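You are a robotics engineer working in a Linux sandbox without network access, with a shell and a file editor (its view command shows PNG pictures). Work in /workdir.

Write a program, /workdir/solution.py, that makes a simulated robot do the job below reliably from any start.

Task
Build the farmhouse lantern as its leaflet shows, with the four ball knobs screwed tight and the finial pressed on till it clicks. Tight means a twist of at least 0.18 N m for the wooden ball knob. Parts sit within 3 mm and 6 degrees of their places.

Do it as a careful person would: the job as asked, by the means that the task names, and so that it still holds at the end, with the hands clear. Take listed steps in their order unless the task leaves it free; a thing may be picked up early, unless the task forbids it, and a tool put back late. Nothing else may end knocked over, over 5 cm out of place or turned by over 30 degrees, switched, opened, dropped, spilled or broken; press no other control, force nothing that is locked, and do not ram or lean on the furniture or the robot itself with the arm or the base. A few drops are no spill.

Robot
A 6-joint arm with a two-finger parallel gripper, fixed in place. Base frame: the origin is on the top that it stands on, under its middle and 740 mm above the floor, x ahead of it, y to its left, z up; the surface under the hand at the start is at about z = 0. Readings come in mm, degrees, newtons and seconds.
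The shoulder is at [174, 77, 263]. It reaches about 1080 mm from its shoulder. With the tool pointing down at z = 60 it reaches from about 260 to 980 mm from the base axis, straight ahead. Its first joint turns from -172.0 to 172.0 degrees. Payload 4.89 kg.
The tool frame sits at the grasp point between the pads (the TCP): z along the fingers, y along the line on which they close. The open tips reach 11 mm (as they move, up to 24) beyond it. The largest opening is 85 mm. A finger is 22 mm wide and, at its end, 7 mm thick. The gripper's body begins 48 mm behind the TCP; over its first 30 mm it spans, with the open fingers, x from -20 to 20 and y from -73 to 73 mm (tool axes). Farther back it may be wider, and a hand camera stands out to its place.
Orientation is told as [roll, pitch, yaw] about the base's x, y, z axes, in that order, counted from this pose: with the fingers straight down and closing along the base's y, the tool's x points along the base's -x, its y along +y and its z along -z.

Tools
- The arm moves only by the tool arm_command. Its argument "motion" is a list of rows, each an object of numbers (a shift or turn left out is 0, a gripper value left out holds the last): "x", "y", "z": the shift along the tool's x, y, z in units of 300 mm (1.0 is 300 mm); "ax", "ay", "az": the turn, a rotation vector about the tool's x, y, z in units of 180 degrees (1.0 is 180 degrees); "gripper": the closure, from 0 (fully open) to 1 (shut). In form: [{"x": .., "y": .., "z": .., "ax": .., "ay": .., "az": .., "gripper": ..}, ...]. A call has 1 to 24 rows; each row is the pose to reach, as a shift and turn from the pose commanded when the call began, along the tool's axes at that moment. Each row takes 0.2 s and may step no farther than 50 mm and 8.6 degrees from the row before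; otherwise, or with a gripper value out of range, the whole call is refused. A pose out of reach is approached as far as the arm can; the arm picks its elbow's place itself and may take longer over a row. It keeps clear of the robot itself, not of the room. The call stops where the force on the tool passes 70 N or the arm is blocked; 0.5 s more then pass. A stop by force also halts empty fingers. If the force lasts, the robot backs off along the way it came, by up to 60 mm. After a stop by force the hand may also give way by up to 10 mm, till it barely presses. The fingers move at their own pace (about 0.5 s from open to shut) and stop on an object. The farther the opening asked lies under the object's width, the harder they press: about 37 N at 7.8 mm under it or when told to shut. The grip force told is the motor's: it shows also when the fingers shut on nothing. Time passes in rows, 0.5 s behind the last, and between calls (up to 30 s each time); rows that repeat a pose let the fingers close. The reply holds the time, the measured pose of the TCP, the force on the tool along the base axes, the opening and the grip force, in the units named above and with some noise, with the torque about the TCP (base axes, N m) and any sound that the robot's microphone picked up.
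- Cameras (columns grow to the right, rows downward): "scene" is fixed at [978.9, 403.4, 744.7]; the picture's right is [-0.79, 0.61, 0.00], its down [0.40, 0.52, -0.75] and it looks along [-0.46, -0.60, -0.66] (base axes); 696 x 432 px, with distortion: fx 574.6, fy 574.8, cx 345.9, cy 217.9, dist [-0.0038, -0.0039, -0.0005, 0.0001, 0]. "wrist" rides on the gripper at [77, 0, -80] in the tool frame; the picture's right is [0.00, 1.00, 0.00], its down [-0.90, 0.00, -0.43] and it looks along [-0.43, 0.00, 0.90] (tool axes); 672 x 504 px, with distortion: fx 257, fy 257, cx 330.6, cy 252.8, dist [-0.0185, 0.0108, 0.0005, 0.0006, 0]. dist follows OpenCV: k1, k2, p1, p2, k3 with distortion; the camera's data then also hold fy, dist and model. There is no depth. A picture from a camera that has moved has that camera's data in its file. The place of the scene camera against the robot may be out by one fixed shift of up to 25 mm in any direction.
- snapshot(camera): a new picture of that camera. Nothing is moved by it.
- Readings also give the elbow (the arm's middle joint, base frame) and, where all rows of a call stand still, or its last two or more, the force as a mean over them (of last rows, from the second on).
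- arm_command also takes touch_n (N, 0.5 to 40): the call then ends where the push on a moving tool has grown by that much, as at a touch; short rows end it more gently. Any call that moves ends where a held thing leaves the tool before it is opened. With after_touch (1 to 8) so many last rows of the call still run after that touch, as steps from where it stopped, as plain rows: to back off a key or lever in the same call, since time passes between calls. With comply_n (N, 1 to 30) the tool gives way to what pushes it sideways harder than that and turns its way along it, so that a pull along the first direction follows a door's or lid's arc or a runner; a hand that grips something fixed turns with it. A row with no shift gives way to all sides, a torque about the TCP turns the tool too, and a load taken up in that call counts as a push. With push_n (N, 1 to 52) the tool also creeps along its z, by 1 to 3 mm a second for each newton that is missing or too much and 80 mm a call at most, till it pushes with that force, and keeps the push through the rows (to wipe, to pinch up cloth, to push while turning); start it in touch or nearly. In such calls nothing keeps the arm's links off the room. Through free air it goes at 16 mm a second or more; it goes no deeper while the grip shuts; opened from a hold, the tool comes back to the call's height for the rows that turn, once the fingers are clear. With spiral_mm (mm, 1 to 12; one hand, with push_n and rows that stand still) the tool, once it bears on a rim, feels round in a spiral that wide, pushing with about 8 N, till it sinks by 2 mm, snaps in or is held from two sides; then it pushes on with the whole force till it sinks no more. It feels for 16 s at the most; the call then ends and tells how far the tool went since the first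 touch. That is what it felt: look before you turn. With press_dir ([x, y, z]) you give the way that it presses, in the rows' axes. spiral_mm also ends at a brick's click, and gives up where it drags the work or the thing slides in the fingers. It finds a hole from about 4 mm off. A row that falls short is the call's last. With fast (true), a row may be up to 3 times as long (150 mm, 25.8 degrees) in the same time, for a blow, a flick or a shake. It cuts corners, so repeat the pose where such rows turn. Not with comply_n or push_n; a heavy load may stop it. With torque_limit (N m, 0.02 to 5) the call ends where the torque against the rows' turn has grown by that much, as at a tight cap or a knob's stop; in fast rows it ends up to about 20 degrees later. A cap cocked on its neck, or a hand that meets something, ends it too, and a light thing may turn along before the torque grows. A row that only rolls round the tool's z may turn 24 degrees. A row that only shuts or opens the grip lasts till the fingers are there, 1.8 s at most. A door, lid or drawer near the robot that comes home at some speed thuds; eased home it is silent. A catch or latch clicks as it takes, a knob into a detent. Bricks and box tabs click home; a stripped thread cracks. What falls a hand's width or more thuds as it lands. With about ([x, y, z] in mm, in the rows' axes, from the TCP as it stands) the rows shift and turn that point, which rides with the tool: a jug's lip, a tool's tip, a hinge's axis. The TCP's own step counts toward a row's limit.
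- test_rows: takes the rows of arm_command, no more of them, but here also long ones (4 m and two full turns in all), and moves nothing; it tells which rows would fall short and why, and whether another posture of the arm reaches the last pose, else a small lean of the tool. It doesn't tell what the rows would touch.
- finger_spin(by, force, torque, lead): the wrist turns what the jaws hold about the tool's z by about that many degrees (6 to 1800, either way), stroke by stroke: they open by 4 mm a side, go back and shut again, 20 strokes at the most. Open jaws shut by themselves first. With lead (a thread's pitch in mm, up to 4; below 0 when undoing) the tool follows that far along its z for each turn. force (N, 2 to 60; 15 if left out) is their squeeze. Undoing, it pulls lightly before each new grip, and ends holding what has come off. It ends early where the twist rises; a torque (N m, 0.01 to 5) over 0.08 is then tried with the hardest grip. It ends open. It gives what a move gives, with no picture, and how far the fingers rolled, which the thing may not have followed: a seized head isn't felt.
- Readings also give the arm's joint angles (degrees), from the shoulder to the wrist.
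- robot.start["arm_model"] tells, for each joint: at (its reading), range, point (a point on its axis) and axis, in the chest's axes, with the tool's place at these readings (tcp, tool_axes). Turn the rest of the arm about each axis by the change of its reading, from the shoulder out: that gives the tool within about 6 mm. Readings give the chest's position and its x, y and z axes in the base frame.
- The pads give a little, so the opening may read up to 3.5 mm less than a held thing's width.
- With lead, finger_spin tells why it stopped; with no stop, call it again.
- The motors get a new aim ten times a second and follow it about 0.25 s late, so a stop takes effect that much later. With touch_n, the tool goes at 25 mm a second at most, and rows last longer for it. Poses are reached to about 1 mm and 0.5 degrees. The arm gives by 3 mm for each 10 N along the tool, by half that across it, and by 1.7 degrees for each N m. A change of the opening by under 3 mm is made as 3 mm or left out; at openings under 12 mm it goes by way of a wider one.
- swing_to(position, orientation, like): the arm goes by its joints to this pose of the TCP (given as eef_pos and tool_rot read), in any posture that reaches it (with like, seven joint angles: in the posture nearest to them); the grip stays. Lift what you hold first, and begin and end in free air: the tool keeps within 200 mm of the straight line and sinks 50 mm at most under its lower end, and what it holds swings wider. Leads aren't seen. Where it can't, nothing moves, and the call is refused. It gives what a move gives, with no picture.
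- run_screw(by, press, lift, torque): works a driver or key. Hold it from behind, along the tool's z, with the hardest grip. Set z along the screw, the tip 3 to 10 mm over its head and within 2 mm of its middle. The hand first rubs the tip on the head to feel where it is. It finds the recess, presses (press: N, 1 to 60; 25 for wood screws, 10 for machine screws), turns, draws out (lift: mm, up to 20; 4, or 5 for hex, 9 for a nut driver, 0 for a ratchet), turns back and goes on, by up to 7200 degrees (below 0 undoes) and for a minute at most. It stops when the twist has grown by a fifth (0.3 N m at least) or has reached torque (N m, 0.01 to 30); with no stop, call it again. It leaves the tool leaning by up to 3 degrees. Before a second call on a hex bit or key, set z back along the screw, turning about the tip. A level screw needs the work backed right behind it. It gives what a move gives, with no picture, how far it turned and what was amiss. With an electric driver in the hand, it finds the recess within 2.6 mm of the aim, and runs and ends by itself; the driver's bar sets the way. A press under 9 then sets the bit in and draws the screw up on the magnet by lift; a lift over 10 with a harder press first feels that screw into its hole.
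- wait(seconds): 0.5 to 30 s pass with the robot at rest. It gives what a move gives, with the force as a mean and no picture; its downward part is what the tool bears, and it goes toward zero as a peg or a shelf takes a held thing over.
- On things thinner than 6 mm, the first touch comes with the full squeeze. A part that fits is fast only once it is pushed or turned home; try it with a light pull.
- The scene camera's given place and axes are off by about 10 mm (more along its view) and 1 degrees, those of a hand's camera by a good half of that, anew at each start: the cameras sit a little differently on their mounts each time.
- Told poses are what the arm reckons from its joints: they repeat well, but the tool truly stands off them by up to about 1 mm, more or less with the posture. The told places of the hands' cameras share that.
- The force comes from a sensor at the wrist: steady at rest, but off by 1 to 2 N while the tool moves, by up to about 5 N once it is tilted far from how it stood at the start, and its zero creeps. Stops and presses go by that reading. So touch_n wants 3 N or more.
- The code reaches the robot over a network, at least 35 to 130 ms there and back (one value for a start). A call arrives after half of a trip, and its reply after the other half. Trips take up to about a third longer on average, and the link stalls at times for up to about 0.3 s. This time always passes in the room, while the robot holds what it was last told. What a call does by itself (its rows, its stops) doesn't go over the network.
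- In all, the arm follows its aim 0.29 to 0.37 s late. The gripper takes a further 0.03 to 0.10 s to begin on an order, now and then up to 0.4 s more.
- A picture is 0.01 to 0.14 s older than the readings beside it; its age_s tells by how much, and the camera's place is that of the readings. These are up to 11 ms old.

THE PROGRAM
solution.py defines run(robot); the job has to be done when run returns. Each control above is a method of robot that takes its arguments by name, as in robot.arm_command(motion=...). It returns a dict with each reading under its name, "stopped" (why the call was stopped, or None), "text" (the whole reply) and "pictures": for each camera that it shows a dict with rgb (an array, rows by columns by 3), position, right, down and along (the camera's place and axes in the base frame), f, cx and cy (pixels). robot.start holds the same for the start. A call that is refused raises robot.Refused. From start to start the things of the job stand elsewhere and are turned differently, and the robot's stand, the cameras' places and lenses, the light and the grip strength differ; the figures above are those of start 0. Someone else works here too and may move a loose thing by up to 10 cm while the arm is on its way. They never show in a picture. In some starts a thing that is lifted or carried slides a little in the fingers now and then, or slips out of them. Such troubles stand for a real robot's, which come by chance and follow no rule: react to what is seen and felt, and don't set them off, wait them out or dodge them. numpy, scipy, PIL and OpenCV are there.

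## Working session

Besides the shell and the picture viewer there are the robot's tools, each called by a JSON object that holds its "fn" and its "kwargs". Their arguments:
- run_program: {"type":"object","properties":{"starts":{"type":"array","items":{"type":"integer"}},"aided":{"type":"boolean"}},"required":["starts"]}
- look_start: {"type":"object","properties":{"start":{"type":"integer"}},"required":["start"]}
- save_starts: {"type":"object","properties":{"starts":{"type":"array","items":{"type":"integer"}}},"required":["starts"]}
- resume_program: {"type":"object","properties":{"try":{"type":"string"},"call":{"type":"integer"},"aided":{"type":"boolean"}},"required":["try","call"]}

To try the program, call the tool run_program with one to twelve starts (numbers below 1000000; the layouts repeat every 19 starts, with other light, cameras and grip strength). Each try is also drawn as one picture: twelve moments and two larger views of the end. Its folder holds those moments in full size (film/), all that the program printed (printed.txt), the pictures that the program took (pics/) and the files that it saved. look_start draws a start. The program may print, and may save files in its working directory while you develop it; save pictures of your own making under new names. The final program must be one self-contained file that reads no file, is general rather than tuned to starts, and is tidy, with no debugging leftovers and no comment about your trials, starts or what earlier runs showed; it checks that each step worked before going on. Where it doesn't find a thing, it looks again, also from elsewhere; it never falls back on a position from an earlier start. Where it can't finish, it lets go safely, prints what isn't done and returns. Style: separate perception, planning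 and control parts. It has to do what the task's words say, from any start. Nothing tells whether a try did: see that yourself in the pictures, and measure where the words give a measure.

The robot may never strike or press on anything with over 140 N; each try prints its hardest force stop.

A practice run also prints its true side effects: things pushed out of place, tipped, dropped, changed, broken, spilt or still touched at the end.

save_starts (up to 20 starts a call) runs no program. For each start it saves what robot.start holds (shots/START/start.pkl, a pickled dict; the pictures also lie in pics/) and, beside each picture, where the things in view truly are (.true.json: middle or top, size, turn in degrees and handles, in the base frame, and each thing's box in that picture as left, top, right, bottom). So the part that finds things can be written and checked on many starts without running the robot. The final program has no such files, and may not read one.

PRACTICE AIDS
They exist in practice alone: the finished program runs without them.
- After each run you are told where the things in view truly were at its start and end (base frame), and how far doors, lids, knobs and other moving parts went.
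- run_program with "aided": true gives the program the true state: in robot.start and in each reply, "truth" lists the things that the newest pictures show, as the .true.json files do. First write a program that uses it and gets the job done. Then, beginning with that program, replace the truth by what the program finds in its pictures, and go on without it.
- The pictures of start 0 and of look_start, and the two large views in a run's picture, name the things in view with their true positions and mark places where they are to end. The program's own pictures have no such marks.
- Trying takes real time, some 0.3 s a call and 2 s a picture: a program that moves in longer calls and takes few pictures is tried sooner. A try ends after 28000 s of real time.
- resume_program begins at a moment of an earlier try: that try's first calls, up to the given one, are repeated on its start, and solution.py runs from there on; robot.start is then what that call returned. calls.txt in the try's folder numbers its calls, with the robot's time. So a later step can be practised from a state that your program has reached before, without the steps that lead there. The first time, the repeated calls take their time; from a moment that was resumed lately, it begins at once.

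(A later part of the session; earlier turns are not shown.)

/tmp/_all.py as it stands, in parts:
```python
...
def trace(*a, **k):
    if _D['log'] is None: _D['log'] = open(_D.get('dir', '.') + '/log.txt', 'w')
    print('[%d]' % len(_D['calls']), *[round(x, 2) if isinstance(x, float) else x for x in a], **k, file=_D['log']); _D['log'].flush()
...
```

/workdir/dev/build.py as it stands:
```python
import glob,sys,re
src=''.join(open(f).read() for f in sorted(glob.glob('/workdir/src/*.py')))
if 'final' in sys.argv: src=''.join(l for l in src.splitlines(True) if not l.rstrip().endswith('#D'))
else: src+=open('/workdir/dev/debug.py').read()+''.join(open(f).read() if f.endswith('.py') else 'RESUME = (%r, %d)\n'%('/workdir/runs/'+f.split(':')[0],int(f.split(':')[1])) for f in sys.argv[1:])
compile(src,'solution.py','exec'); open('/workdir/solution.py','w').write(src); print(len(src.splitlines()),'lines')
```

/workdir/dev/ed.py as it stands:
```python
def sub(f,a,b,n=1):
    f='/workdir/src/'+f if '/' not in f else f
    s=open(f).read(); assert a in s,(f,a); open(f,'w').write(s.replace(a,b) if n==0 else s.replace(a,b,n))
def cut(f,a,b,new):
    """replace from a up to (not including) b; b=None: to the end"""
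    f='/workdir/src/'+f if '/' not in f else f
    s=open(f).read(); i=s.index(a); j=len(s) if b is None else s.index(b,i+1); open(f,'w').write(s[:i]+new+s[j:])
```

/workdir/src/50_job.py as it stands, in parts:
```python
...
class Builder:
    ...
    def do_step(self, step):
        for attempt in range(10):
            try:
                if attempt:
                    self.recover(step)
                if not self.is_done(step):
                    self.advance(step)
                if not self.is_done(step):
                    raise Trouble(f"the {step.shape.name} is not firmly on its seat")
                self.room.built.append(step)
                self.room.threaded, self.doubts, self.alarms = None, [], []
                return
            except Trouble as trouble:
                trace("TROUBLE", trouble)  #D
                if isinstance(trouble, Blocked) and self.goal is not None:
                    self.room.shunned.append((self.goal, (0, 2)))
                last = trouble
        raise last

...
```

```bash
cd /workdir && cat src/10_shapes.py src/11_solids.py src/20_camera.py
```

```text
# ======================================================================================================================
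# Shapes of the hand and of the kit
# ======================================================================================================================

CAMERA_PLACE = (77.0, 0.0, -80.0)
FULL_OPENING = 85.3


def tip_reach(opening):
    """How far the finger tips stand out beyond the TCP."""
    return np.sqrt(57.0 ** 2 - (opening / 2 - 4.5) ** 2) - 32.0


def finger_blocks(opening):
    """Corner points of convex blocks that hold the fingers and the palm, in the tool's frame."""
    inner, tip = opening / 2, tip_reach(opening)
    knuckle = np.interp(opening, [0, 25, 85], [-68, -72, -95])
    outlines = [(11.5, [(inner, tip), (inner + 8, tip), (inner + 12, tip - 8), (inner + 13, tip - 39), (inner, tip - 39)]),
                (15.0, [(inner, tip - 38), (inner + 14, tip - 37), (inner + 33, tip - 47), (inner + 30, tip - 58),
                        (inner, tip - 58)]),
                (20.0, [(inner, tip - 55), (inner + 14, tip - 50), (20, -90), (5, -85)]),
                (15.0, [(inner + 16, tip - 50), (inner + 33, tip - 47), (71, knuckle), (50, knuckle)])]
    blocks = [np.array([(x, side * y, z) for y, z in outline for x in (-half, half)])
              for half, outline in outlines for side in (-1, 1)]
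    blocks.append(np.vstack([box_corners((-16, -20, -48), (16, 20, -56)), box_corners((-21, -42, -75), (21, 42, -95))]))
    return blocks


@functools.lru_cache(maxsize=None)
def hand_hulls(opening):
    """The whole hand as convex hulls: their corners, and the planes of each."""
    body = [(39 * np.cos(angle), 39 * np.sin(angle), z) for angle in np.radians(range(0, 360, 30)) for z in (-95, -170)]
    blocks = finger_blocks(opening) + [np.array(body), box_corners((-57, -19, -131), (-30, 19, -82)),
                                       np.vstack([box_corners((63, -23, -121), (100, 23, -82)),
                                                  box_corners((30, -23, -135), (38, 23, -120))])]
    return np.vstack(blocks), [np.unique(ConvexHull(block).equations.round(4), axis=0) for block in blocks]


class Lathe:
    """A turned solid about an upright axis; its profile (radius, height) runs from the foot's middle to the top's."""

    def __init__(self, profile, at=(0.0, 0.0), spacing=2.0):
        self.profile = np.array(profile, float)
        self.at = np.array([*at, 0.0])
        self.spacing = spacing
        self.runs = np.diff(self.profile, axis=0)
        self.normals = unit(self.runs)[:, ::-1] * (1, -1)

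    def distance(self, points):
        local = points - self.at
        flat = np.stack([np.hypot(local[..., 0], local[..., 1]), local[..., 2]], -1)[..., None, :] - self.profile[:-1]
        share = np.clip((flat * self.runs).sum(-1) / (self.runs ** 2).sum(-1), 0, 1)
        gap = np.linalg.norm(flat - share[..., None] * self.runs, axis=-1).min(-1)
        rise = flat[..., 1] / np.where(self.runs[:, 1] == 0, 1e-9, self.runs[:, 1])
        crossings = ((rise >= 0) & (rise < 1) & (flat[..., 0] < rise * self.runs[:, 0])).sum(-1)
        return np.where(crossings % 2 == 1, -gap, gap)

    def surface(self, spacing):
        rings = [start + run * share for start, run in zip(self.profile, self.runs)
                 for share in np.arange(0, 1, spacing / np.linalg.norm(run))]
        return self.at + [(radius * np.cos(angle), radius * np.sin(angle), height) for radius, height in rings
                          for angle in np.linspace(0, 2 * np.pi, int(6.3 * radius / spacing) + 2)[1:]]

    def edges(self, eye):
        """Points and tangents of the outline and the sharp rims, as seen from the eye."""
        eye = eye - self.at
        reach, bearing = np.hypot(*eye[:2]), np.arctan2(eye[1], eye[0])
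        points, tangents = [], []
        for start, run, normal in zip(self.profile, self.runs, self.normals):
            cosine = (start[0] - normal[1] / normal[0] * (eye[2] - start[1])) / reach if abs(normal[0]) > 0.1 else 2.0
            if abs(cosine) < 0.98:
                count = int(np.clip(np.linalg.norm(run) / self.spacing, 1, 30))
                line = start + run * ((np.arange(count) + 0.5) / count)[:, None]
                for angle in bearing + np.arccos(cosine) * np.array([-1, 1]):
                    plane = np.array([[np.cos(angle), np.sin(angle), 0], EZ])
                    points.append(line @ plane)
                    tangents.append(np.tile(unit(run) @ plane, (count, 1)))
        for (radius, height), below, above in zip(self.profile[1:], self.normals, self.normals[1:]):
            if below[0] * above[1] - below[1] * above[0] <= 0 or radius < 1:
                continue
            angles = np.linspace(0, 2 * np.pi, int(np.clip(6.3 * radius / self.spacing, 12, 48)), endpoint=False)
            out = np.c_[np.cos(angles), np.sin(angles), 0 * angles]
            facing = [n[0] * (out @ eye - radius) + n[1] * (eye[2] - height) > 0 for n in (below, above)]
            shown = facing[0] | facing[1] if below @ above < 0.4 else facing[0] ^ facing[1]
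            points.append((radius * out + height * EZ)[shown])
            tangents.append(np.cross(EZ, out)[shown])
        return np.vstack(points) + self.at, np.vstack(tangents)


class Block:
    """A box, or a box that narrows upwards."""

    def __init__(self, foot, low, high, top=None, spacing=4.0):
        signs = np.array([(1, 1), (-1, 1), (-1, -1), (1, -1)]) / 2
        self.corners = np.vstack([np.c_[signs * foot, [low] * 4], np.c_[signs * (top or foot), [high] * 4]])
        faces = [(3, 2, 1, 0), (4, 5, 6, 7)] + [(k, (k + 1) % 4, 4 + (k + 1) % 4, 4 + k) for k in range(4)]
        self.faces = corners = self.corners[np.array(faces)]
        self.normals = unit(np.cross(corners[:, 1] - corners[:, 0], corners[:, 2] - corners[:, 1]))
        self.offsets = (self.normals * corners[:, 0]).sum(1)
        points, tangents, sides = [], [], []
        for (i, first), (j, second) in itertools.combinations(enumerate(faces), 2):
            shared = sorted(set(first) & set(second))
            if len(shared) == 2:
                a, b = self.corners[shared]
                count = max(int(np.linalg.norm(b - a) / spacing), 1)
                points += list(a + (b - a) * ((np.arange(count) + 0.5) / count)[:, None])
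                tangents += [unit(b - a)] * count
                sides += [(i, j)] * count
        self.points, self.tangents, self.sides = np.array(points), np.array(tangents), np.array(sides)

    def distance(self, points):
        beyond = points @ self.normals.T - self.offsets
        return np.linalg.norm(np.maximum(beyond, 0), axis=-1) + np.minimum(beyond.max(-1), 0)

    def surface(self, spacing):
        def count(a, b):
            return int(np.linalg.norm(b - a) / spacing) + 2

        return np.vstack([np.linspace(*np.linspace((a, d), (b, c), count(a, b), axis=1), count(a, d)).reshape(-1, 3)
                          for a, b, c, d in self.faces])

    def edges(self, eye):
        shown = (self.normals @ eye > self.offsets)[self.sides].any(1)
        return self.points[shown], self.tangents[shown]


class Bore:
    """The mouth of a hole in a level face that looks up (+1) or down (-1)."""

    def __init__(self, place, radius, facing):
        angles = np.linspace(0, 2 * np.pi, 20, endpoint=False)
        out = np.c_[np.cos(angles), np.sin(angles), 0 * angles]
        self.place, self.facing = np.array(place, float), facing
        self.points, self.tangents = self.place + radius * out, np.cross(EZ, out)

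    def edges(self, eye):
        count = len(self.points) if unit(eye - self.place)[2] * self.facing > 0.25 else 0
        return self.points[:count], self.tangents[:count]


@dataclass(eq=False)
class Shape:
    name: str
    solids: list
    bores: list
    height: float
    radius: float
    tone: tuple               # as View.tones gives it
    contrast: float = 0.04    # an edge of this strength counts half

    def surface(self):
        return np.vstack([solid.surface(4.0) for solid in self.solids])

    def resembles(self, tones):
        return np.nan_to_num(np.exp(-0.5 * (((tones - self.tone) / (0.35, 0.07, 0.07)) ** 2).sum(-1)))

    def distance(self, points):
        return np.min([solid.distance(points) for solid in self.solids], axis=0)

    def edges(self, eye):
        points, tangents = zip(*(piece.edges(eye) for piece in self.solids + self.bores))
        return np.vstack(points), np.vstack(tangents)


class Assembly(Shape):
    """Parts that are joined, taken as one shape."""

    def __init__(self, parts):
        self.surface = np.vstack([part.surface for part in parts])
        super().__init__("assembly", parts, [], self.surface[:, 2].max(), parts[0].shape.radius, parts[0].shape.tone)

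    def resembles(self, tones):
        return 1.0

    def distance(self, points):
        return np.min([part.distance(points, 1.0) for part in self.solids], axis=0)

    def edges(self, eye):
        return tuple(array[::1 + len(self.solids) // 5] for array in super().edges(eye))


@dataclass(eq=False)
class Part:
    """A shape at a pose; the shape's origin is the middle of its foot."""
    shape: Shape
    pose: np.ndarray
    score: float = 0.0

    @property
    def axis(self):
        return self.pose[:3, 2]

    @property
    def middle(self):
        return self.at(self.shape.height / 2)

    @property
    def tilt(self):
        return angle_between(self.axis, EZ)

    @property
    def surface(self):
        return apply(self.pose, self.shape.surface)

    def at(self, height, x=0.0, y=0.0):
        return apply(self.pose, (x, y, height))

    def edges(self, eye):
        points, tangents = self.shape.edges(apply(inv(self.pose), eye))
        return apply(self.pose, points), tangents @ self.pose[:3, :3].T

    def moved(self, frame):
        return Part(self.shape, frame @ self.pose, self.score)

    def turned(self, rot, pivot):
        return self.moved(about(pivot, rot))

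    def distance(self, points, exact=40.0):
        """Distance from the part's surface; beyond the exact range it may be told too small."""
        local = apply(inv(self.pose), points)
        out = np.maximum(np.hypot(local[..., 0], local[..., 1]) - self.shape.radius,
                         np.maximum(-local[..., 2], local[..., 2] - self.shape.height))
        near = out < exact
        if near.any():
            out[near] = self.shape.distance(local[near])
        return out


def resting(shape, rot, place):
    """A part so turned, with its middle over a place and its lowest point at the place's height."""
    frame = pose(-rot[:, 2] * shape.height / 2 * (1, 1, 0), rot)
    return Part(shape, shifted(frame, place - apply(frame, shape.surface)[:, 2].min() * EZ))


# ======================================================================================================================
# Perception
# ======================================================================================================================

class Camera:
    """The hand camera: its lens, its place on the hand and its colour cast."""

    def __init__(self, picture, tool):
        self.focal = np.array([picture["f"], picture.get("fy", picture["f"])], float)
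        self.centre = np.array([picture["cx"], picture["cy"]], float)
        self.dist = np.array(picture.get("dist", np.zeros(5)), float)
        self.size = np.array(picture["rgb"].shape[1::-1])
        self.told_mount = pose(CAMERA_PLACE, tool[:3, :3].T @ self.told_axes(picture))
        self.mount = self.told_mount
        self.cast = np.zeros(3, np.float32)

    @staticmethod
    def told_axes(picture):
        return Rotation.from_matrix(np.c_[picture["right"], picture["down"], picture["along"]]).as_matrix()

    def pixels(self, local):
        """Pixels of points given in the camera's frame; those out of its field go far outside the picture."""
        xy = local[..., :2] / np.maximum(local[..., 2:], 1e-3)
        xy = np.clip(xy, -2.5, 2.5)
        x, y = xy[..., 0], xy[..., 1]
        k1, k2, p1, p2, k3 = self.dist
        r2 = x * x + y * y
        gain = 1 + r2 * (k1 + r2 * (k2 + r2 * k3))
        bent = np.stack([x * gain + 2 * p1 * x * y + p2 * (r2 + 2 * x * x),
                         y * gain + p1 * (r2 + 2 * y * y) + 2 * p2 * x * y], -1)
        return bent * self.focal + self.centre

    def rays(self, pixels):
        matrix = np.array([[self.focal[0], 0, self.centre[0]], [0, self.focal[1], self.centre[1]], [0, 0, 1]])
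        xy = cv2.undistortPoints(np.asarray(pixels, float).reshape(-1, 1, 2), matrix, self.dist)[:, 0]
        return np.c_[xy, np.ones(len(xy))]


class View:
    """One picture of the hand camera, with the pose of the hand that took it."""

    def __init__(self, camera, picture, place, opening):
        self.camera = camera
        self.rgb = np.ascontiguousarray(picture["rgb"])
        self.tool = pose(place, camera.told_axes(picture) @ camera.told_mount[:3, :3].T)
        self.opening = opening
        self.smooth = cv2.GaussianBlur(self.rgb.astype(np.float32), (0, 0), 0.6)
        self._free = self._tones = None

    def refresh(self):
        self._free = self._tones = None

    @property
    def frame(self):
        return self.tool @ self.camera.mount

    @property
    def eye(self):
        return self.frame[:3, 3]

    def project(self, points):
        return self.camera.pixels(apply(inv(self.frame), points))

    def rays(self, pixels):
        return unit(self.camera.rays(pixels) @ self.frame[:3, :3].T)

    @property
    def tones(self):
        """Log brightness, redness and yellowness, freed of the colour cast."""
        if self._tones is None:
            log = np.log(self.smooth + 12.0) - self.camera.cast
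            r, g, b = log[..., 0], log[..., 1], log[..., 2]
            self._tones = np.dstack([(r + g + b) / 3, r - g, g - b])
        return self._tones

    @property
    def free(self):
        """1 where the picture is not hidden by the hand itself."""
        if self._free is None:
            mask = np.ones(self.rgb.shape[:2], np.uint8)
            for block in finger_blocks(self.opening):
                outline = self.camera.pixels(apply(inv(self.camera.mount), block))
                cv2.fillConvexPoly(mask, cv2.convexHull(np.round(outline).astype(np.int32)), 0)
            mask[[0, -1]] = mask[:, [0, -1]] = 0
            self._free = cv2.erode(mask, np.ones((5, 5), np.uint8))
        return self._free

    def sample(self, pixels, image=None):
        pixels = np.asarray(pixels, np.float32)
        grid = pixels if pixels.ndim == 3 else pixels[:, None]
        out = cv2.remap(self.tones if image is None else image, grid, None, cv2.INTER_LINEAR)
        return out if pixels.ndim == 3 else out[:, 0]

    def sees(self, pixels):
        return self.sample(pixels, self.free) > 0


def matched_rays(views):
    """Pairs of rays (in the camera's frame) that see the same speck of the room in two views."""
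    sift = cv2.SIFT_create(1200, contrastThreshold=0.012, enable_precise_upscale=True)
    found = []
    for view in views:
        mask = cv2.erode(view.free, np.ones((41, 41), np.uint8))
        marks, looks = sift.detectAndCompute(cv2.cvtColor(view.rgb, cv2.COLOR_RGB2GRAY), mask)
        found.append((view.camera.rays([m.pt for m in marks]), looks) if len(marks) > 8 else None)
    matcher, pairs = cv2.BFMatcher(), []
    for i, j in itertools.combinations(range(len(views)), 2):
        if found[i] and found[j]:
            for best, second in matcher.knnMatch(found[i][1], found[j][1], k=2):
                if best.distance < 0.72 * second.distance:
                    pairs.append((i, j, *found[i][0][best.queryIdx], *found[j][0][best.trainIdx]))
    return np.array(pairs).reshape(-1, 8)


def calibrate(camera, views):
    """Finds where the camera truly sits on the hand; gives the specks that it located on the way."""
    pairs = matched_rays(views)
    tools = np.array([view.tool for view in views])

    def meet(step, pairs):
        frames = tools @ nudged(camera.told_mount, step)
        first, second = frames[pairs[:, 0].astype(int)], frames[pairs[:, 1].astype(int)]
        a = np.einsum("nij,nj->ni", first[:, :3, :3], pairs[:, 2:5])
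        b = np.einsum("nij,nj->ni", second[:, :3, :3], pairs[:, 5:8])
        across, apart = np.cross(a, b), second[:, :3, 3] - first[:, :3, 3]
        square = (across ** 2).sum(1) + 1e-12
        far_a = (np.cross(apart, b) * across).sum(1) / square
        far_b = (np.cross(apart, a) * across).sum(1) / square
        miss = (apart * across).sum(1) / np.sqrt(square) / (np.hypot(far_a, far_b) + 1e-6) * camera.focal[0]
        return miss, first[:, :3, 3] + far_a[:, None] * a

    miss, specks = meet(np.zeros(6), pairs)
    pairs = pairs[(abs(miss) < 16) & (specks[:, 2] > -50) & (specks[:, 2] < 280)]
    if len(pairs) < 60:
        raise Trouble("the hand camera could not be calibrated")
    step = np.zeros(6)
    for scale in (4.0, 1.2, 0.35):
        step = least_squares(lambda s: meet(s, pairs)[0], step, loss="cauchy", f_scale=scale).x
    miss, specks = meet(step, pairs)
    on_table = pairs[(abs(miss) < 0.6) & (abs(specks[:, 2]) < 4.5)]
    step = least_squares(lambda s: np.r_[meet(s, pairs)[0], 0.1 * meet(s, on_table)[1][:, 2]], step,
                         loss="cauchy", f_scale=0.35).x
    camera.mount = nudged(camera.told_mount, step)
    for view in views:
        view.refresh()
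    miss, specks = meet(step, pairs)
    return specks[abs(miss) < 0.6]
```

```bash
cd /workdir && cat src/21_fit.py src/22_search.py src/23_fixtures.py
```

```text
SIGHT_STEPS = np.r_[2.0, 4, 7, 11, np.arange(16, 200, 7)]


@dataclass
class Evidence:
    """The edges that pictures show next to a part's outline."""
    offsets: np.ndarray       # pixels from the outline, three candidates for each point
    strengths: np.ndarray
    by_part: np.ndarray       # how the outline's points move in the picture when the part is nudged
    by_mount: np.ndarray      # the same for the camera's mount
    source: np.ndarray        # which view each point is from

    def weigh(self, moved, blur):
        """For each point: how well an edge supports it, and where that edge is."""
        likely = self.strengths * np.exp(-0.5 * ((self.offsets - moved[:, None]) / blur) ** 2)
        total = likely.sum(1)
        return total / (total + 0.15), (likely * self.offsets).sum(1) / (total + 1e-9)

    def score(self, moved):
        """The share of the outline that lies on edges, averaged with that share for its worst level direction."""
        support = (self.strengths * np.exp(-0.5 * ((self.offsets - moved[:, None]) / 0.8) ** 2)).max(1)
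        shifts = self.by_part[:, :2]
        shares = np.linalg.eigvals(np.linalg.solve(shifts.T @ shifts + 1e-6 * np.eye(2), shifts.T * support @ shifts))
        return float((support.mean() + shares.real.min()) / 2 * len(support) / (len(support) + 5))


def visible_outline(part, view, others=()):
    eye = view.eye
    points, tangents = part.edges(eye)
    if len(points):
        keep = view.sees(view.project(points))
        points, tangents = points[keep], tangents[keep]
    if len(points):
        towards = unit(eye - points)
        sight = points[:, None] + towards[:, None] * SIGHT_STEPS[:, None]
        keep = abs((towards * tangents).sum(1)) < 0.97
        keep &= part.distance(sight[:, SIGHT_STEPS < part.shape.height + part.shape.radius], 1).min(1) > -0.35
        for other in others:
            if other is not part:
                keep &= other.distance(sight, 1).min(1) > 0.5
        points, tangents = points[keep], tangents[keep]
    return points, tangents


def gather(part, views, span, others=()):
    """Looks for edges within span pixels of the part's outline."""
    steps = np.arange(-span - 1, span + 1.01, 0.5)
    rows = []
    for index, view in enumerate(views):
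        points, tangents = visible_outline(part, view, others)
        if len(points) < 6:
            continue
        pixels = view.project(points)
        slopes = (view.project(points[:, None] + 0.1 * np.eye(3)) - pixels[:, None]) / 0.1
        along = unit(np.einsum("nk,nkj->nj", tangents, slopes))
        across = along[:, ::-1] * (1, -1)
        line = pixels[:, None] + across[:, None] * steps[:, None]
        colour = np.mean([view.sample(line + side * along[:, None], view.smooth) for side in (-1, 0, 1)], axis=0)
        change = (colour[:, 2:] - colour[:, :-2]) / (colour.mean((1, 2), keepdims=True) + 25)
        grey = change.mean(2)
        edge = np.sqrt(grey ** 2 + 1.5 * ((change - grey[..., None]) ** 2).sum(2)) * view.sees(line[:, 1:-1])
        before, here, after = edge[:, :-2], edge[:, 1:-1], edge[:, 2:]
        peaks = np.where((here > before) & (here >= after) & (before * after > 0), here, 0)
        offsets = steps[2:-2] + 0.25 * (before - after) / np.minimum(before - 2 * here + after, -1e-6)
        best = np.argsort(-peaks, axis=1)[:, :3]
        peaks = np.take_along_axis(peaks, best, 1) ** 2
        shift = np.einsum("nkj,nj->nk", slopes, across)
        turning = np.radians(1.0)
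        rows.append((np.clip(np.take_along_axis(offsets, best, 1), -99, 99), peaks / (peaks + part.shape.contrast ** 2),
                     np.c_[shift, np.cross(points - part.pose[:3, 3], shift) * turning],
                     -np.c_[shift @ view.tool[:3, :3], np.cross(points - view.eye, shift) @ view.tool[:3, :3] * turning],
                     np.full(len(points), index)))
    return Evidence(*(np.concatenate(column) for column in zip(*rows))) if rows else None


def stiffness(shift, turn, frame=None):
    """How firmly a fit is held to its first guess, given the guess's doubts along and about the frame's axes."""
    axes = np.kron(np.eye(2), np.eye(3) if frame is None else frame[:3, :3])
    return axes @ np.diag(1 / np.r_[np.broadcast_to(shift, 3), np.broadcast_to(turn, 3)] ** 2) @ axes.T


def fit(part, views, held_by, spans=(5, 3, 2), others=()):
    """The part, moved till its outline lies on the edges in the views; its score tells how well (0 to 1)."""
    guess, part = part.pose, Part(part.shape, part.pose)
    for span in spans:
        evidence = gather(part, views, span, others)
        if evidence is None:
            return Part(part.shape, guess)
        astray = np.r_[part.pose[:3, 3] - guess[:3, 3], turn_of(part.pose @ inv(guess))]
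        step = np.zeros(6)
        for blur in np.geomspace(span / 2, max(span / 6, 0.5), 7):
            weight, offset = evidence.weigh(evidence.by_part @ step, blur)
            weighted = evidence.by_part.T * weight * 0.5
            step = np.linalg.solve(weighted @ evidence.by_part + held_by, weighted @ offset - held_by @ astray)
        part = Part(part.shape, nudged(part.pose, step), evidence.score(evidence.by_part @ step))
    return part


def refine_mount(camera, sightings, others):
    """Improves the camera's calibration from parts that were each fitted in several views: (part, views) pairs."""
    normal, pull = stiffness(1.5, 0.2), np.zeros(6)
    for part, views in sightings:
        evidence = gather(part, views, 2, others)
        if evidence is not None:
            weight, offset = evidence.weigh(np.zeros(len(evidence.offsets)), 0.6)
            slopes = np.c_[evidence.by_mount, evidence.by_part]
            both, right = slopes.T * weight @ slopes, slopes.T * weight @ offset
            share = both[:6, 6:] @ inv(both[6:, 6:] + stiffness(5.0, 2.0))
            normal += both[:6, :6] - share @ both[6:, :6]
            pull += right[:6] - share @ right[6:]
    camera.mount = nudged(camera.mount, np.linalg.solve(normal, pull))


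class Chart:
    """The views laid flat on level planes over a region: what lies in such a plane is sharp there."""
    STEP = 1.5

    def __init__(self, views, low, high):
        self.views, self.low = views, np.array(low, float)
        x, y = (np.arange(a, b, self.STEP) for a, b in zip(low, high))
        self.grid = np.dstack(np.meshgrid(x, y))
        self._edges, self._tones = {}, {}

    def cell(self, place):
        column, row = np.round((np.asarray(place)[..., :2] - self.low) / self.STEP).astype(int).T
        return np.clip(row, 0, len(self.grid) - 1), np.clip(column, 0, self.grid.shape[1] - 1)

    def layers(self, height):
        """For each view: the window of the chart that it sees steeply, its tones there and their weight."""
        for view in self.views:
            reach = 1.25 * (view.eye[2] - height)
            rows, columns = self.cell([view.eye[:2] - reach, view.eye[:2] + reach])
            window = np.s_[rows[0]:rows[1] + 1, columns[0]:columns[1] + 1]
            grid = self.grid[window]
            if min(grid.shape[:2]) > 8:
                points = np.dstack([grid, np.full(grid.shape[:2], height)])
                pixels = view.project(points)
                steepness = unit(view.eye - points)[..., 2]
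                seen = cv2.erode(view.sample(pixels, view.free), np.ones((5, 5), np.uint8))
                yield window, view.sample(pixels), (seen * np.maximum(steepness - 0.62, 0) ** 1.5).astype(np.float32)

    def edges(self, height):
        """Edge strength and direction (as a doubled angle), averaged over the views."""
        if height not in self._edges:
            total, weights = np.zeros(self.grid.shape[:2], np.complex64), np.full(self.grid.shape[:2], 0.02, np.float32)
            for window, tones, weight in self.layers(height):
                slope = (cv2.Sobel(tones, -1, 1, 0) + 1j * cv2.Sobel(tones, -1, 0, 1)) / 8
                doubled = (slope ** 2).sum(2)
                total[window] += weight * doubled / (abs(doubled) + 0.045 ** 2)
                weights[window] += weight
            self._edges[height] = total / weights
        return self._edges[height]

    def tones(self, height):
        """Tones averaged over the views; not a number where nothing was seen."""
        if height not in self._tones:
            total, weights = np.zeros((*self.grid.shape[:2], 3), np.float32), np.zeros((*self.grid.shape[:2], 1), np.float32)
            for window, tones, weight in self.layers(height):
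                total[window] += weight[..., None] * tones
                weights[window] += weight[..., None]
            self._tones[height] = total / np.where(weights > 1e-3, weights, np.nan)
        return self._tones[height]

    def matches(self, rest, count):
        """Parts that rest so, at the places where the chart looks most like them."""
        best, which, choices = np.zeros(self.grid.shape[:2], np.float32), np.zeros(self.grid.shape[:2], int), []
        for floor in FLOORS:
            edges = self.edges(5.0 * round((floor + rest.mark) / 5.0))
            for yaw in rest.yaws:
                part = rest.part((0, 0), floor, yaw)
                stencil = self.stencil(part, floor + rest.mark)
                likeness = cv2.filter2D(edges.real, -1, stencil.real) + cv2.filter2D(edges.imag, -1, stencil.imag)
                which[likeness > best] = len(choices)
                best = np.maximum(best, likeness)
                choices.append((floor, yaw))
        tones = np.nan_to_num(self.tones(5.0 * round((FLOORS[1] + rest.mark) / 5.0)), nan=9.0)
        best *= rest.shape.resembles(cv2.blur(tones, (int(0.5 * rest.width / self.STEP) | 1,) * 2))
        apart = int(rest.width / self.STEP) | 1
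        rows, columns = np.nonzero((best == cv2.dilate(best, np.ones((apart, apart)))) & (best > 0.12))
        order = np.argsort(-best[rows, columns])[:count]
        return [rest.part(self.grid[cell], *choices[which[cell]]) for cell in zip(rows[order], columns[order])]

    def stencil(self, part, height):
        """The part's outline near that height as seen from above, drawn the way edges() draws edges."""
        points, tangents = part.edges((30.0, 20.0, 3000.0))
        keep = (abs(points[:, 2] - height) < 9) & (abs(tangents[:, 2]) < 0.7)
        half = int(abs(points[keep, :2]).max() / self.STEP) + 4
        stencil = np.zeros((2 * half + 1, 2 * half + 1), np.complex64)
        columns, rows = (np.round(points[keep, :2] / self.STEP).astype(int) + half).T
        np.add.at(stencil, (rows, columns), np.exp(2j * np.arctan2(tangents[keep, 0], -tangents[keep, 1])) / keep.sum())
        return ndimage.gaussian_filter(stencil, 0.7)


def balance_colours(camera, views, low, high):
    """Takes the grey mat as the measure of all colours."""
    tones = Chart(views, low, high).tones(FLOORS[1]).reshape(-1, 3)
    tones = tones[np.isfinite(tones[:, 0])]
    warmth = tones[:, 1] + tones[:, 2]
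    greys = tones[warmth < np.percentile(warmth, 40)]
    light, red, yellow = np.median(greys[greys[:, 0] > np.median(greys[:, 0]) - 0.15], axis=0)
    camera.cast = camera.cast + np.float32(light + np.array([2 * red + yellow, yellow - red, -red - 2 * yellow]) / 3)
    for view in views:
        view.refresh()


def best_views(part, views, count=5):
    """The views that show the part largest."""
    corners = part.middle + 0.6 * part.shape.radius * np.array([EX, -EX, EY, -EY, 0 * EZ])
    showing = [view for view in views if view.sees(view.project(corners)).sum() >= 4]
    return sorted(showing, key=lambda view: np.linalg.norm(view.eye - part.middle))[:count]


def colour_match(part, views, others=()):
    """How well the colour inside the part's outline suits its shape (0 to 1)."""
    tones = []
    for view in views:
        points = visible_outline(part, view, others)[0]
        if len(points) >= 6:
            points = (points + points[np.arange(len(points)) * 7 % len(points)]) / 2
            pixels = view.project(points[part.distance(points) < 0.5])
            if len(pixels):
                tones.append(view.sample(pixels)[view.sees(pixels)])
    return float(part.shape.resembles(np.median(np.vstack(tones), axis=0))) if tones else 0.0


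def shadow_depth(knob, views):
    """How much darker the floor is close round a knob than a little farther out."""
    ring, depths = np.array([level(way) for way in range(0, 360, 10)]), []
    for view in views:
        near, far = (knob.middle + radius * ring - KNOB.radius * EZ for radius in (14, 30))
        shown = np.linalg.norm(np.cross(unit(near - view.eye), knob.middle - view.eye), axis=1) > KNOB.radius + 1.5
        near, far = view.project(near), view.project(far)
        depths += list((view.sample(far) - view.sample(near))[shown & view.sees(near) & view.sees(far), 0])
    return np.percentile(depths or [0], 35)


def likelihood(part, views, others):
    """How well a part's colour, and a knob's shadow, bear out its outline (0 to 1)."""
    shadow = np.clip(0.6 + 2.5 * shadow_depth(part, views), 0.6, 1) if part.shape is KNOB else 1
    return shadow * colour_match(part, views, others) ** 0.25


def overlaps(first, second):
    return bool(min(first.distance(second.middle[None])[0] - min(second.shape.radius, 12),
                    second.distance(first.middle[None])[0] - min(first.shape.radius, 12)) < -5
                or np.linalg.norm((first.middle - second.middle)[:2]) < 15)


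def tidied(part):
    """The same part in a plainer frame: right way up where both ends are alike; if round, square or with y level."""
    if part.shape in (RAIL, SPINDLE) and part.axis[2] < 0:
        part = Part(part.shape, part.pose @ pose((0, 0, part.shape.height), spin(EX, 180)), part.score)
    if part.shape in GRIPS and GRIPS[part.shape].turns is ROUND:
        square = np.radians(part.tilt) * part.shape.radius < 3.5 and np.radians(part.tilt) * part.shape.height < 8
        rot = np.eye(3) if square else spin(EZ, heading(part.axis)) @ spin(EY, part.tilt)
        part = part.turned(rot @ part.pose[:3, :3].T, part.middle)
    return part


def rocked(part):
    """Ways in which a roughly fitted part may truly lie, flat or rocked by the mat's edge."""
    along = level(heading(part.pose[:3, 0] if abs(part.pose[2, 0]) < 0.7 else part.axis))
    rocks = [spin(np.cross(EZ, way), side * np.degrees(9 / np.ptp(part.surface @ way)))
             for way in (along, np.cross(EZ, along)) for side in (-1, 1)]
    pivot = np.array([*part.middle[:2], 15.0])
    return [part.turned(rock, pivot).moved(pose(lift * EZ)) for rock in [np.eye(3)] + rocks for lift in (0, -4, 4)]


def knob_fits(knob, views, others):
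    """Fits of a knob on each facet on which it can rest, on the table and on the mat."""
    for floor in FLOORS:
        rough = fit(resting(KNOB, np.eye(3), (*knob.middle[:2], floor)), views, stiffness((4, 4, 0.3), 2), (12, 6, 3), others)
        for roll in (0, 90, 132, 180):
            for yaw in range(0, 360, 30 if roll % 180 else 360):
                guess = resting(KNOB, spin(EZ, yaw) @ spin(EY, roll), (*rough.middle[:2], floor))
                yield fit(guess, views, stiffness((3, 3, 0.4), (1.5, 1.5, 8)), (6, 3, 2), others)


def is_grounded(part):
    return FLOORS[0] - 4 < part.surface[:, 2].min() < FLOORS[1] + (7 if part.shape is BASE else 3)


def examine(part, views, others):
    """The best fit of a part near its last known pose, in views from several sides."""
    if part.shape is KNOB:
        fits = knob_fits(part, views, others)
    else:
        rough = fit(part, views, stiffness(4, 2), (10, 5, 3), others)
        fits = (fit(guess, views, stiffness(4, 5), (6, 3, 2), others) for guess in rocked(rough))
    best = max(fits, key=lambda option: option.score * (1 if is_grounded(option) else 0.7))
    best.score *= likelihood(best, views, others)
    return tidied(best)


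def credible(part):
    """Whether the part's fit is good enough to believe in it; a bare wooden knob is faint on a wooden table."""
    return part.score > (0.33 if part.shape is KNOB else 0.45)


def find_parts(views, low, high, wanted, known=()):
    """Searches a region for so many parts of each wanted shape, apart from the known ones."""
    chart, candidates = Chart(views, low, high), []
    for rest in RESTS:
        for guess in chart.matches(rest, wanted[rest.shape] + 3) if wanted.get(rest.shape) else ():
            if not any(overlaps(guess, other) for other in known):
                near = best_views(guess, views)
                part = fit(guess, near, stiffness(5.0, (5.0, 5.0, 8.0)), (6, 4, 2, 2), known)
                part.score *= likelihood(part, near, known)
                candidates.append(part)
    found = []
    for part in sorted(candidates, key=lambda candidate: -candidate.score):
        if (part.score > 0.3 and sum(other.shape is part.shape for other in found) < wanted[part.shape]
                and not any(overlaps(part, other) for other in found)):
            found.append(part)
    return [tidied(part) for part in found]


def find_base(base, steps, views, others):
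    """The base with these steps built on it, as the views show it; it may have rocked or have been moved."""
    lantern = Assembly([Part(BASE, np.eye(4))] + [Part(step.shape, step.seat) for step in steps])

    def fitted(frame):
        rocks = [np.zeros(3)] + [3 * level(way) for way in range(0, 360, 90)]
        return max((fit(Part(lantern, frame).turned(spin(rock), frame[:3, 3]), views, stiffness(5, 4), (12, 7, 4, 2, 2), others)
                    for rock in rocks), key=lambda option: option.score)

    best = fitted(base.pose)
    if best.score < 0.45:
        rim = max([SLAB_TOP] + [step.seat[2, 3] + ROOF_PLATE for step in steps if step.shape is ROOF])
        chart = Chart(views, base.middle[:2] - 240, base.middle[:2] + 240)
        for match in chart.matches(Rest(lantern, 0, lantern.height / 2, rim, 20, range(0, 90, 3)), 3):
            turn = 90 * round((heading(base.pose[:3, 0]) - heading(match.pose[:3, 0])) / 90)
            best = max(best, fitted(match.pose @ pose(rot=spin(EZ, turn))), key=lambda option: option.score)
    return Part(BASE, best.pose, best.score)


def fit_held_knob(knob, view):
    """A knob's outline does not show how it has swung in the hand, and its grain must not pass for that outline."""
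    bold = Part(replace(KNOB, contrast=0.05), view.tool @ knob.pose)
    doubts = stiffness((3, 1, 1.5), (0.7, 0.3, 0.7), view.tool)
    fits = (fit(bold.moved(pose(view.tool[:3, :3] @ (x, 0, z))), [view], doubts) for x in (0, -3, 3) for z in (0, 4, 8))
    best = max(fits, key=lambda option: option.score - 0.01 * np.linalg.norm(option.middle - bold.middle))
    return Part(KNOB, best.pose, best.score)


def fit_held(part, view):
    """A part in the hand (given in the tool's frame) as a view shows it; it may have slid or swung between the pads."""
    if part.shape is KNOB:
        return fit_held_knob(part, view)
    doubts = stiffness((3, 1, 1.5), (0.7, 3, 0.7), view.tool)
    best = fit(part.moved(view.tool), [view], doubts, (14, 7, 4, 2, 2))
    if best.score < 0.6:
        pads = (0, 0, tip_reach(view.opening) - 8)
        for swing, sink in itertools.product((0, -9, 9, -18, 18), (0, 6)):
            other = fit(part.turned(spin(EY, swing), pads).moved(view.tool @ pose(sink * EZ)), [view], doubts, (14, 7, 4, 2, 2))
            best = other if other.score > best.score + 0.05 else best
    return best


def find_pin(pin, view, others):
    """A pin on the roof, as a view shows it within a few mm of its place."""
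    guesses = (pin.moved(pose((x, y, 0))) for x in (0, -2.5, 2.5) for y in (0, -2.5, 2.5))
    return max((fit(guess, [view], stiffness((1.5, 1.5, 0.05), 0.05), (4, 2, 2), others) for guess in guesses),
               key=lambda option: option.score)


def find_threaded(seat, rises, views, others):
    """A part that is on its rods or its pin, at about one of these heights over its seat; None if it is not seen."""
    best = max((fit(seat.moved(pose(rise * seat.axis)), views, stiffness((1, 1, 4), 2, seat.pose), (8, 4, 2, 2), others)
                for rise in rises), key=lambda option: option.score)
    trace("placed %.2f" % best.score, (inv(seat.pose) @ best.pose)[:3, 3], angle_between(best.axis, seat.axis))  #D
    if views: sketch(views[-1], [best], others, views[:-1])  #D
    return best if best.score > 0.42 and np.linalg.norm(np.cross(best.middle - seat.middle, seat.axis)) < 4 else None


class Fixtures:
    """What stands on the table besides the kit: the mat, the leaflet and any other clutter."""
    CLUTTER_HEIGHT, LEAFLET_HEIGHT = 45.0, 310.0

    def __init__(self, chart, specks, large_parts):
        self.chart = chart
        tones = chart.tones(10.0)
        seen = np.isfinite(tones[..., 0])
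        tones = np.nan_to_num(tones)
        floor = np.dstack([chart.grid, np.full(seen.shape, FLOORS[1])])
        for part in large_parts:
            seen &= part.distance(floor) > 15
        self.mat_frame, self.mat_half = self.find_mat(seen & (abs(tones + (0.3, 0, 0)) < (0.45, 0.05, 0.08)).all(2))
        odd = seen & (abs(tones[..., 1:] - TABLE_TONE[1:]) > 0.075).any(2) & (self.inside_mat(floor) < -4)
        odd = cv2.morphologyEx(odd.astype(np.uint8), cv2.MORPH_CLOSE, np.ones((7, 7)))
        self.clutter = cv2.morphologyEx(odd, cv2.MORPH_OPEN, np.ones((31, 31))) > 0
        leaflet = self.find_leaflet(specks)
        tops = floor[::4, ::4][self.clutter[::4, ::4]]
        if len(leaflet):
            tops = tops[np.linalg.norm(tops[:, None, :2] - leaflet[::7, :2], axis=2).min(1) > 25]
        mat = Block(2 * self.mat_half, 0, FLOORS[1]).surface(4.0)
        self.points = np.vstack([leaflet, apply(self.mat_frame, mat[mat[:, 2] == FLOORS[1]])]
                                + [tops * (1, 1, 0) + z * EZ for z in (20, self.CLUTTER_HEIGHT)])

    def find_mat(self, grey):
        """The rectangle of the large grey patches: its frame and its half sides."""
        labels, _ = ndimage.label(cv2.morphologyEx(grey.astype(np.uint8), cv2.MORPH_OPEN, np.ones((11, 11))))
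        cells = self.chart.grid[(labels > 0) & (np.bincount(labels.ravel())[labels] > 8000)]
        bins = np.arange(-1500, 1500, 0.5)

        def profiles(yaw):
            return [ndimage.gaussian_filter1d(np.histogram(along, bins)[0].astype(float), 4)
                    for along in (cells @ spin(EZ, yaw)[:2, :2]).T]

        yaw = max(np.arange(-45, 45, 0.5), key=lambda angle: sum((np.diff(p) ** 2).sum() for p in profiles(angle)))
        limits = np.array([bins[np.flatnonzero(p > 0.15 * p.max())[[0, -1]]] for p in profiles(yaw)])
        return pose(rot=spin(EZ, yaw)) @ pose((*limits.mean(1), 0)), np.diff(limits)[:, 0] / 2

    def find_leaflet(self, specks):
        """Points on the leaning leaflet, from the plane of the specks on it and from its foot in the chart."""
        specks = specks[(specks[:, 2] > 25) & self.clutter[self.chart.cell(specks)]]
        if len(specks) < 20:
            return np.zeros((0, 3))
        triples = specks[np.random.default_rng(0).integers(len(specks), size=(400, 3))]
        normals = unit(np.cross(triples[:, 1] - triples[:, 0], triples[:, 2] - triples[:, 0]))
        agree = abs(specks @ normals.T - (normals * triples[:, 0]).sum(1)) < 3
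        specks = specks[agree[:, np.argmax(agree.sum(0) * (abs(normals[:, 2]) < 0.7) * normals.any(1))]]
        middle = specks.mean(0)
        normal = np.linalg.svd(specks - middle, full_matrices=False)[2][2]
        along = unit(np.cross(EZ, normal))
        up = np.cross(normal, along) / np.cross(normal, along)[2]
        line = middle - up * middle[2] + np.arange(-350, 351, 5.0)[:, None] * along
        covered = self.clutter[self.chart.cell(line + 20 * unit(up * (1, 1, 0)))]
        covered[len(line) // 2] = True
        line = line[max(np.argmax(covered) - 1, 0):len(line) - np.argmax(covered[::-1]) + 1]
        return (line[:, None] + np.arange(0, self.LEAFLET_HEIGHT, 5.0)[:, None] * up).reshape(-1, 3)

    def inside_mat(self, points):
        return (self.mat_half - abs(apply(inv(self.mat_frame), points)[..., :2])).min(-1)

    def floor(self, points):
        return np.where(self.inside_mat(points) > 0, FLOORS[1], FLOORS[0])
```

```bash
cd /workdir && cat dev/tr.sh; grep -h "TROUBLE" runs/02[2-8]_*/log.txt | sed 's/^\[[0-9]*\] //' | sort | uniq -c | sort -rn; for f in runs/02[2-8]_*/log.txt; do grep -B1 "TROUBLE.*slipped" $f | grep -v '^--' | sed 's/  */ /g' | cut -c1-210 | paste - - | sed "s|^|$(dirname $f | cut -c6-) |; s/err.*F/F/" ; done
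```

```text
#!/bin/bash
for d in runs/$1_*; do echo "== ${d:5} $(grep -c 'leant' $d/log.txt) leant, $(grep -c 'fall short' $d/log.txt) short; $(tail -n 3 $d/printed.txt | head -3 | tr '\n' ' ' | cut -c1-100)"; grep -E "TROUBLE|nudge|\] tow |=====|Traceback" $d/log.txt | awk '/=====/{s=$3" "$4; next} {print "  "s": "$0}' | cut -c1-${2:-130}; done
     19 TROUBLE the finial is no longer where it was
     12 TROUBLE a pose is out of the robot's reach
     10 TROUBLE the knob does not stay as it is set down
      9 TROUBLE the hand can't get at the knob
      8 TROUBLE the knob is not firmly on its seat
      6 TROUBLE the rail was missed
      6 TROUBLE the knob was missed
      5 TROUBLE the spindle slipped out of the fingers
      5 TROUBLE the spindle is not firmly on its seat
      5 TROUBLE the rail is not firmly on its seat
      4 TROUBLE the roof slipped out of the fingers
      3 TROUBLE the fingers met something on the way to the rail
      2 TROUBLE the rail slipped out of the fingers
      2 TROUBLE the knob is no longer where it was
      2 TROUBLE the knob does not get tight
      2 TROUBLE the candle slipped out of the fingers
      1 TROUBLE the rail is not gripped where it should be
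      1 TROUBLE the hand has no room to set the finial on
      1 TROUBLE the finial slipped out of the fingers
      1 TROUBLE the fingers met something on the way to the spindle
      1 TROUBLE the fingers met something on the way to the finial
      1 TROUBLE the cup was missed
      1 TROUBLE the arm was stopped: stopped in row 3: the arm was blocked (forearm on something outside); the commanded pose is now the measured one
022_start13 [209] rows 4 None {} [ 195.9 -441.9 121.9] F [0.7, -0.5, 0.1] op 0.0 stopped in row 4: the held thing left the tool; the commanded pose is now the measured one 	[209] TROUBLE the spindle slipped out of the fingers
022_start13 [476] rows 22 None {} [ 345.9 -340.5 260.9] F [-0.1, -2.1, 0.0] op 0.0 stopped in row 14: the held thing left the tool; the commanded pose is now the measured one ['h	[476] TROUBLE the roof slipped out of the fingers
022_start35 [228] rows 14 None {} [ 537.9 -302.8 294.2] F [-0.4, 0.2, -0.6] op 0.0 stopped in row 9: the held thing left the tool; the commanded pose is now the measured one ['hea	[228] TROUBLE the spindle slipped out of the fingers
022_start37 [408] rows 20 None {} [ 117.8 -404.3 159. ] F [0.0, 1.7, -0.6] op 0.0 stopped in row 5: the held thing left the tool; the commanded pose is now the measured one 	[408] TROUBLE the roof slipped out of the fingers
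022_start4 [405] rows 4 None {} [ 84.2 -439.1 89.2] F [0.7, 1.8, 3.4] op 0.0 stopped in row 4: the held thing left the tool; the commanded pose is now the measured one 	[405] TROUBLE the roof slipped out of the fingers
023_start40 [69] rows 13 None {} [ 434.6 -343.6 253.7] F [-0.2, -0.4, 0.7] op 0.0 stopped in row 6: the held thing left the tool; the commanded pose is now the measured one 	[69] TROUBLE the candle slipped out of the fingers
023_start41 [626] rows 11 None {} [ 708.8 -399.1 128.7] F [-1.1, -0.2, -0.2] op 0.0 stopped in row 6: the held thing left the tool; the commanded pose is now the measured one 	[626] TROUBLE the finial slipped out of the fingers
023_start55 [238] rows 4 None {} [ 684.2 -441.5 121.3] F [0.2, -0.4, -0.6] op 0.0 stopped in row 4: the held thing left the tool; the commanded pose is now the measured one 	[238] TROUBLE the spindle slipped out of the fingers
024_start62 [164] rows 4 None {} [ 170.9 -387.7 60.8] F [-0.3, 0.6, -0.8] op 0.0 stopped in row 4: the held thing left the tool; the commanded pose is now the measured one 	[164] TROUBLE the rail slipped out of the fingers
024_start62 [463] rows 14 None {} [ 296.6 -355.6 260.3] F [-0.3, 0.0, -0.1] op 0.0 stopped in row 7: the held thing left the tool; the commanded pose is now the measured one ['h	[463] TROUBLE the roof slipped out of the fingers
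024_start68 [69] rows 13 None {} [ 347.6 -363.1 263.1] F [-0.5, -0.8, -0.1] op 0.0 stopped in row 7: the held thing left the tool; the commanded pose is now the measured one ['h	[69] TROUBLE the candle slipped out of the fingers
024_start68 [328] rows 7 None {} [ 243.6 -402.5 95.8] F [0.3, -2.5, 1.2] op 0.0 stopped in row 7: the held thing left the tool; the commanded pose is now the measured one 	[328] TROUBLE the spindle slipped out of the fingers
024_start71 [217] rows 14 None {} [ 481.5 -436.1 231. ] F [0.0, 0.2, -0.8] op 0.0 stopped in row 4: the held thing left the tool; the commanded pose is now the measured one 	[217] TROUBLE the spindle slipped out of the fingers
028_start94 [125] rows 12 None {} [ 541. -286.7 235. ] F [0.4, 0.5, 0.7] op 0.0 stopped in row 8: the held thing left the tool; the commanded pose is now the measured one ['heard	[125] TROUBLE the rail slipped out of the fingers
```

```bash
cd /workdir && cat > /tmp/e.py <<'E'
exec(open('/workdir/dev/ed.py').read())
sub('50_job.py','''                trace("TROUBLE", trouble)  #D
''','''                trace("TROUBLE", trouble)  #D
                print(f"Trouble with part {len(self.room.built) + 1}: {trouble}.")
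''')
E
python /tmp/e.py; python dev/build.py; du -sh runs; df -h /workdir | tail -1
```

```text
2205 lines
14G	runs
/dev/vda        252G   16G   66G  19% /
```

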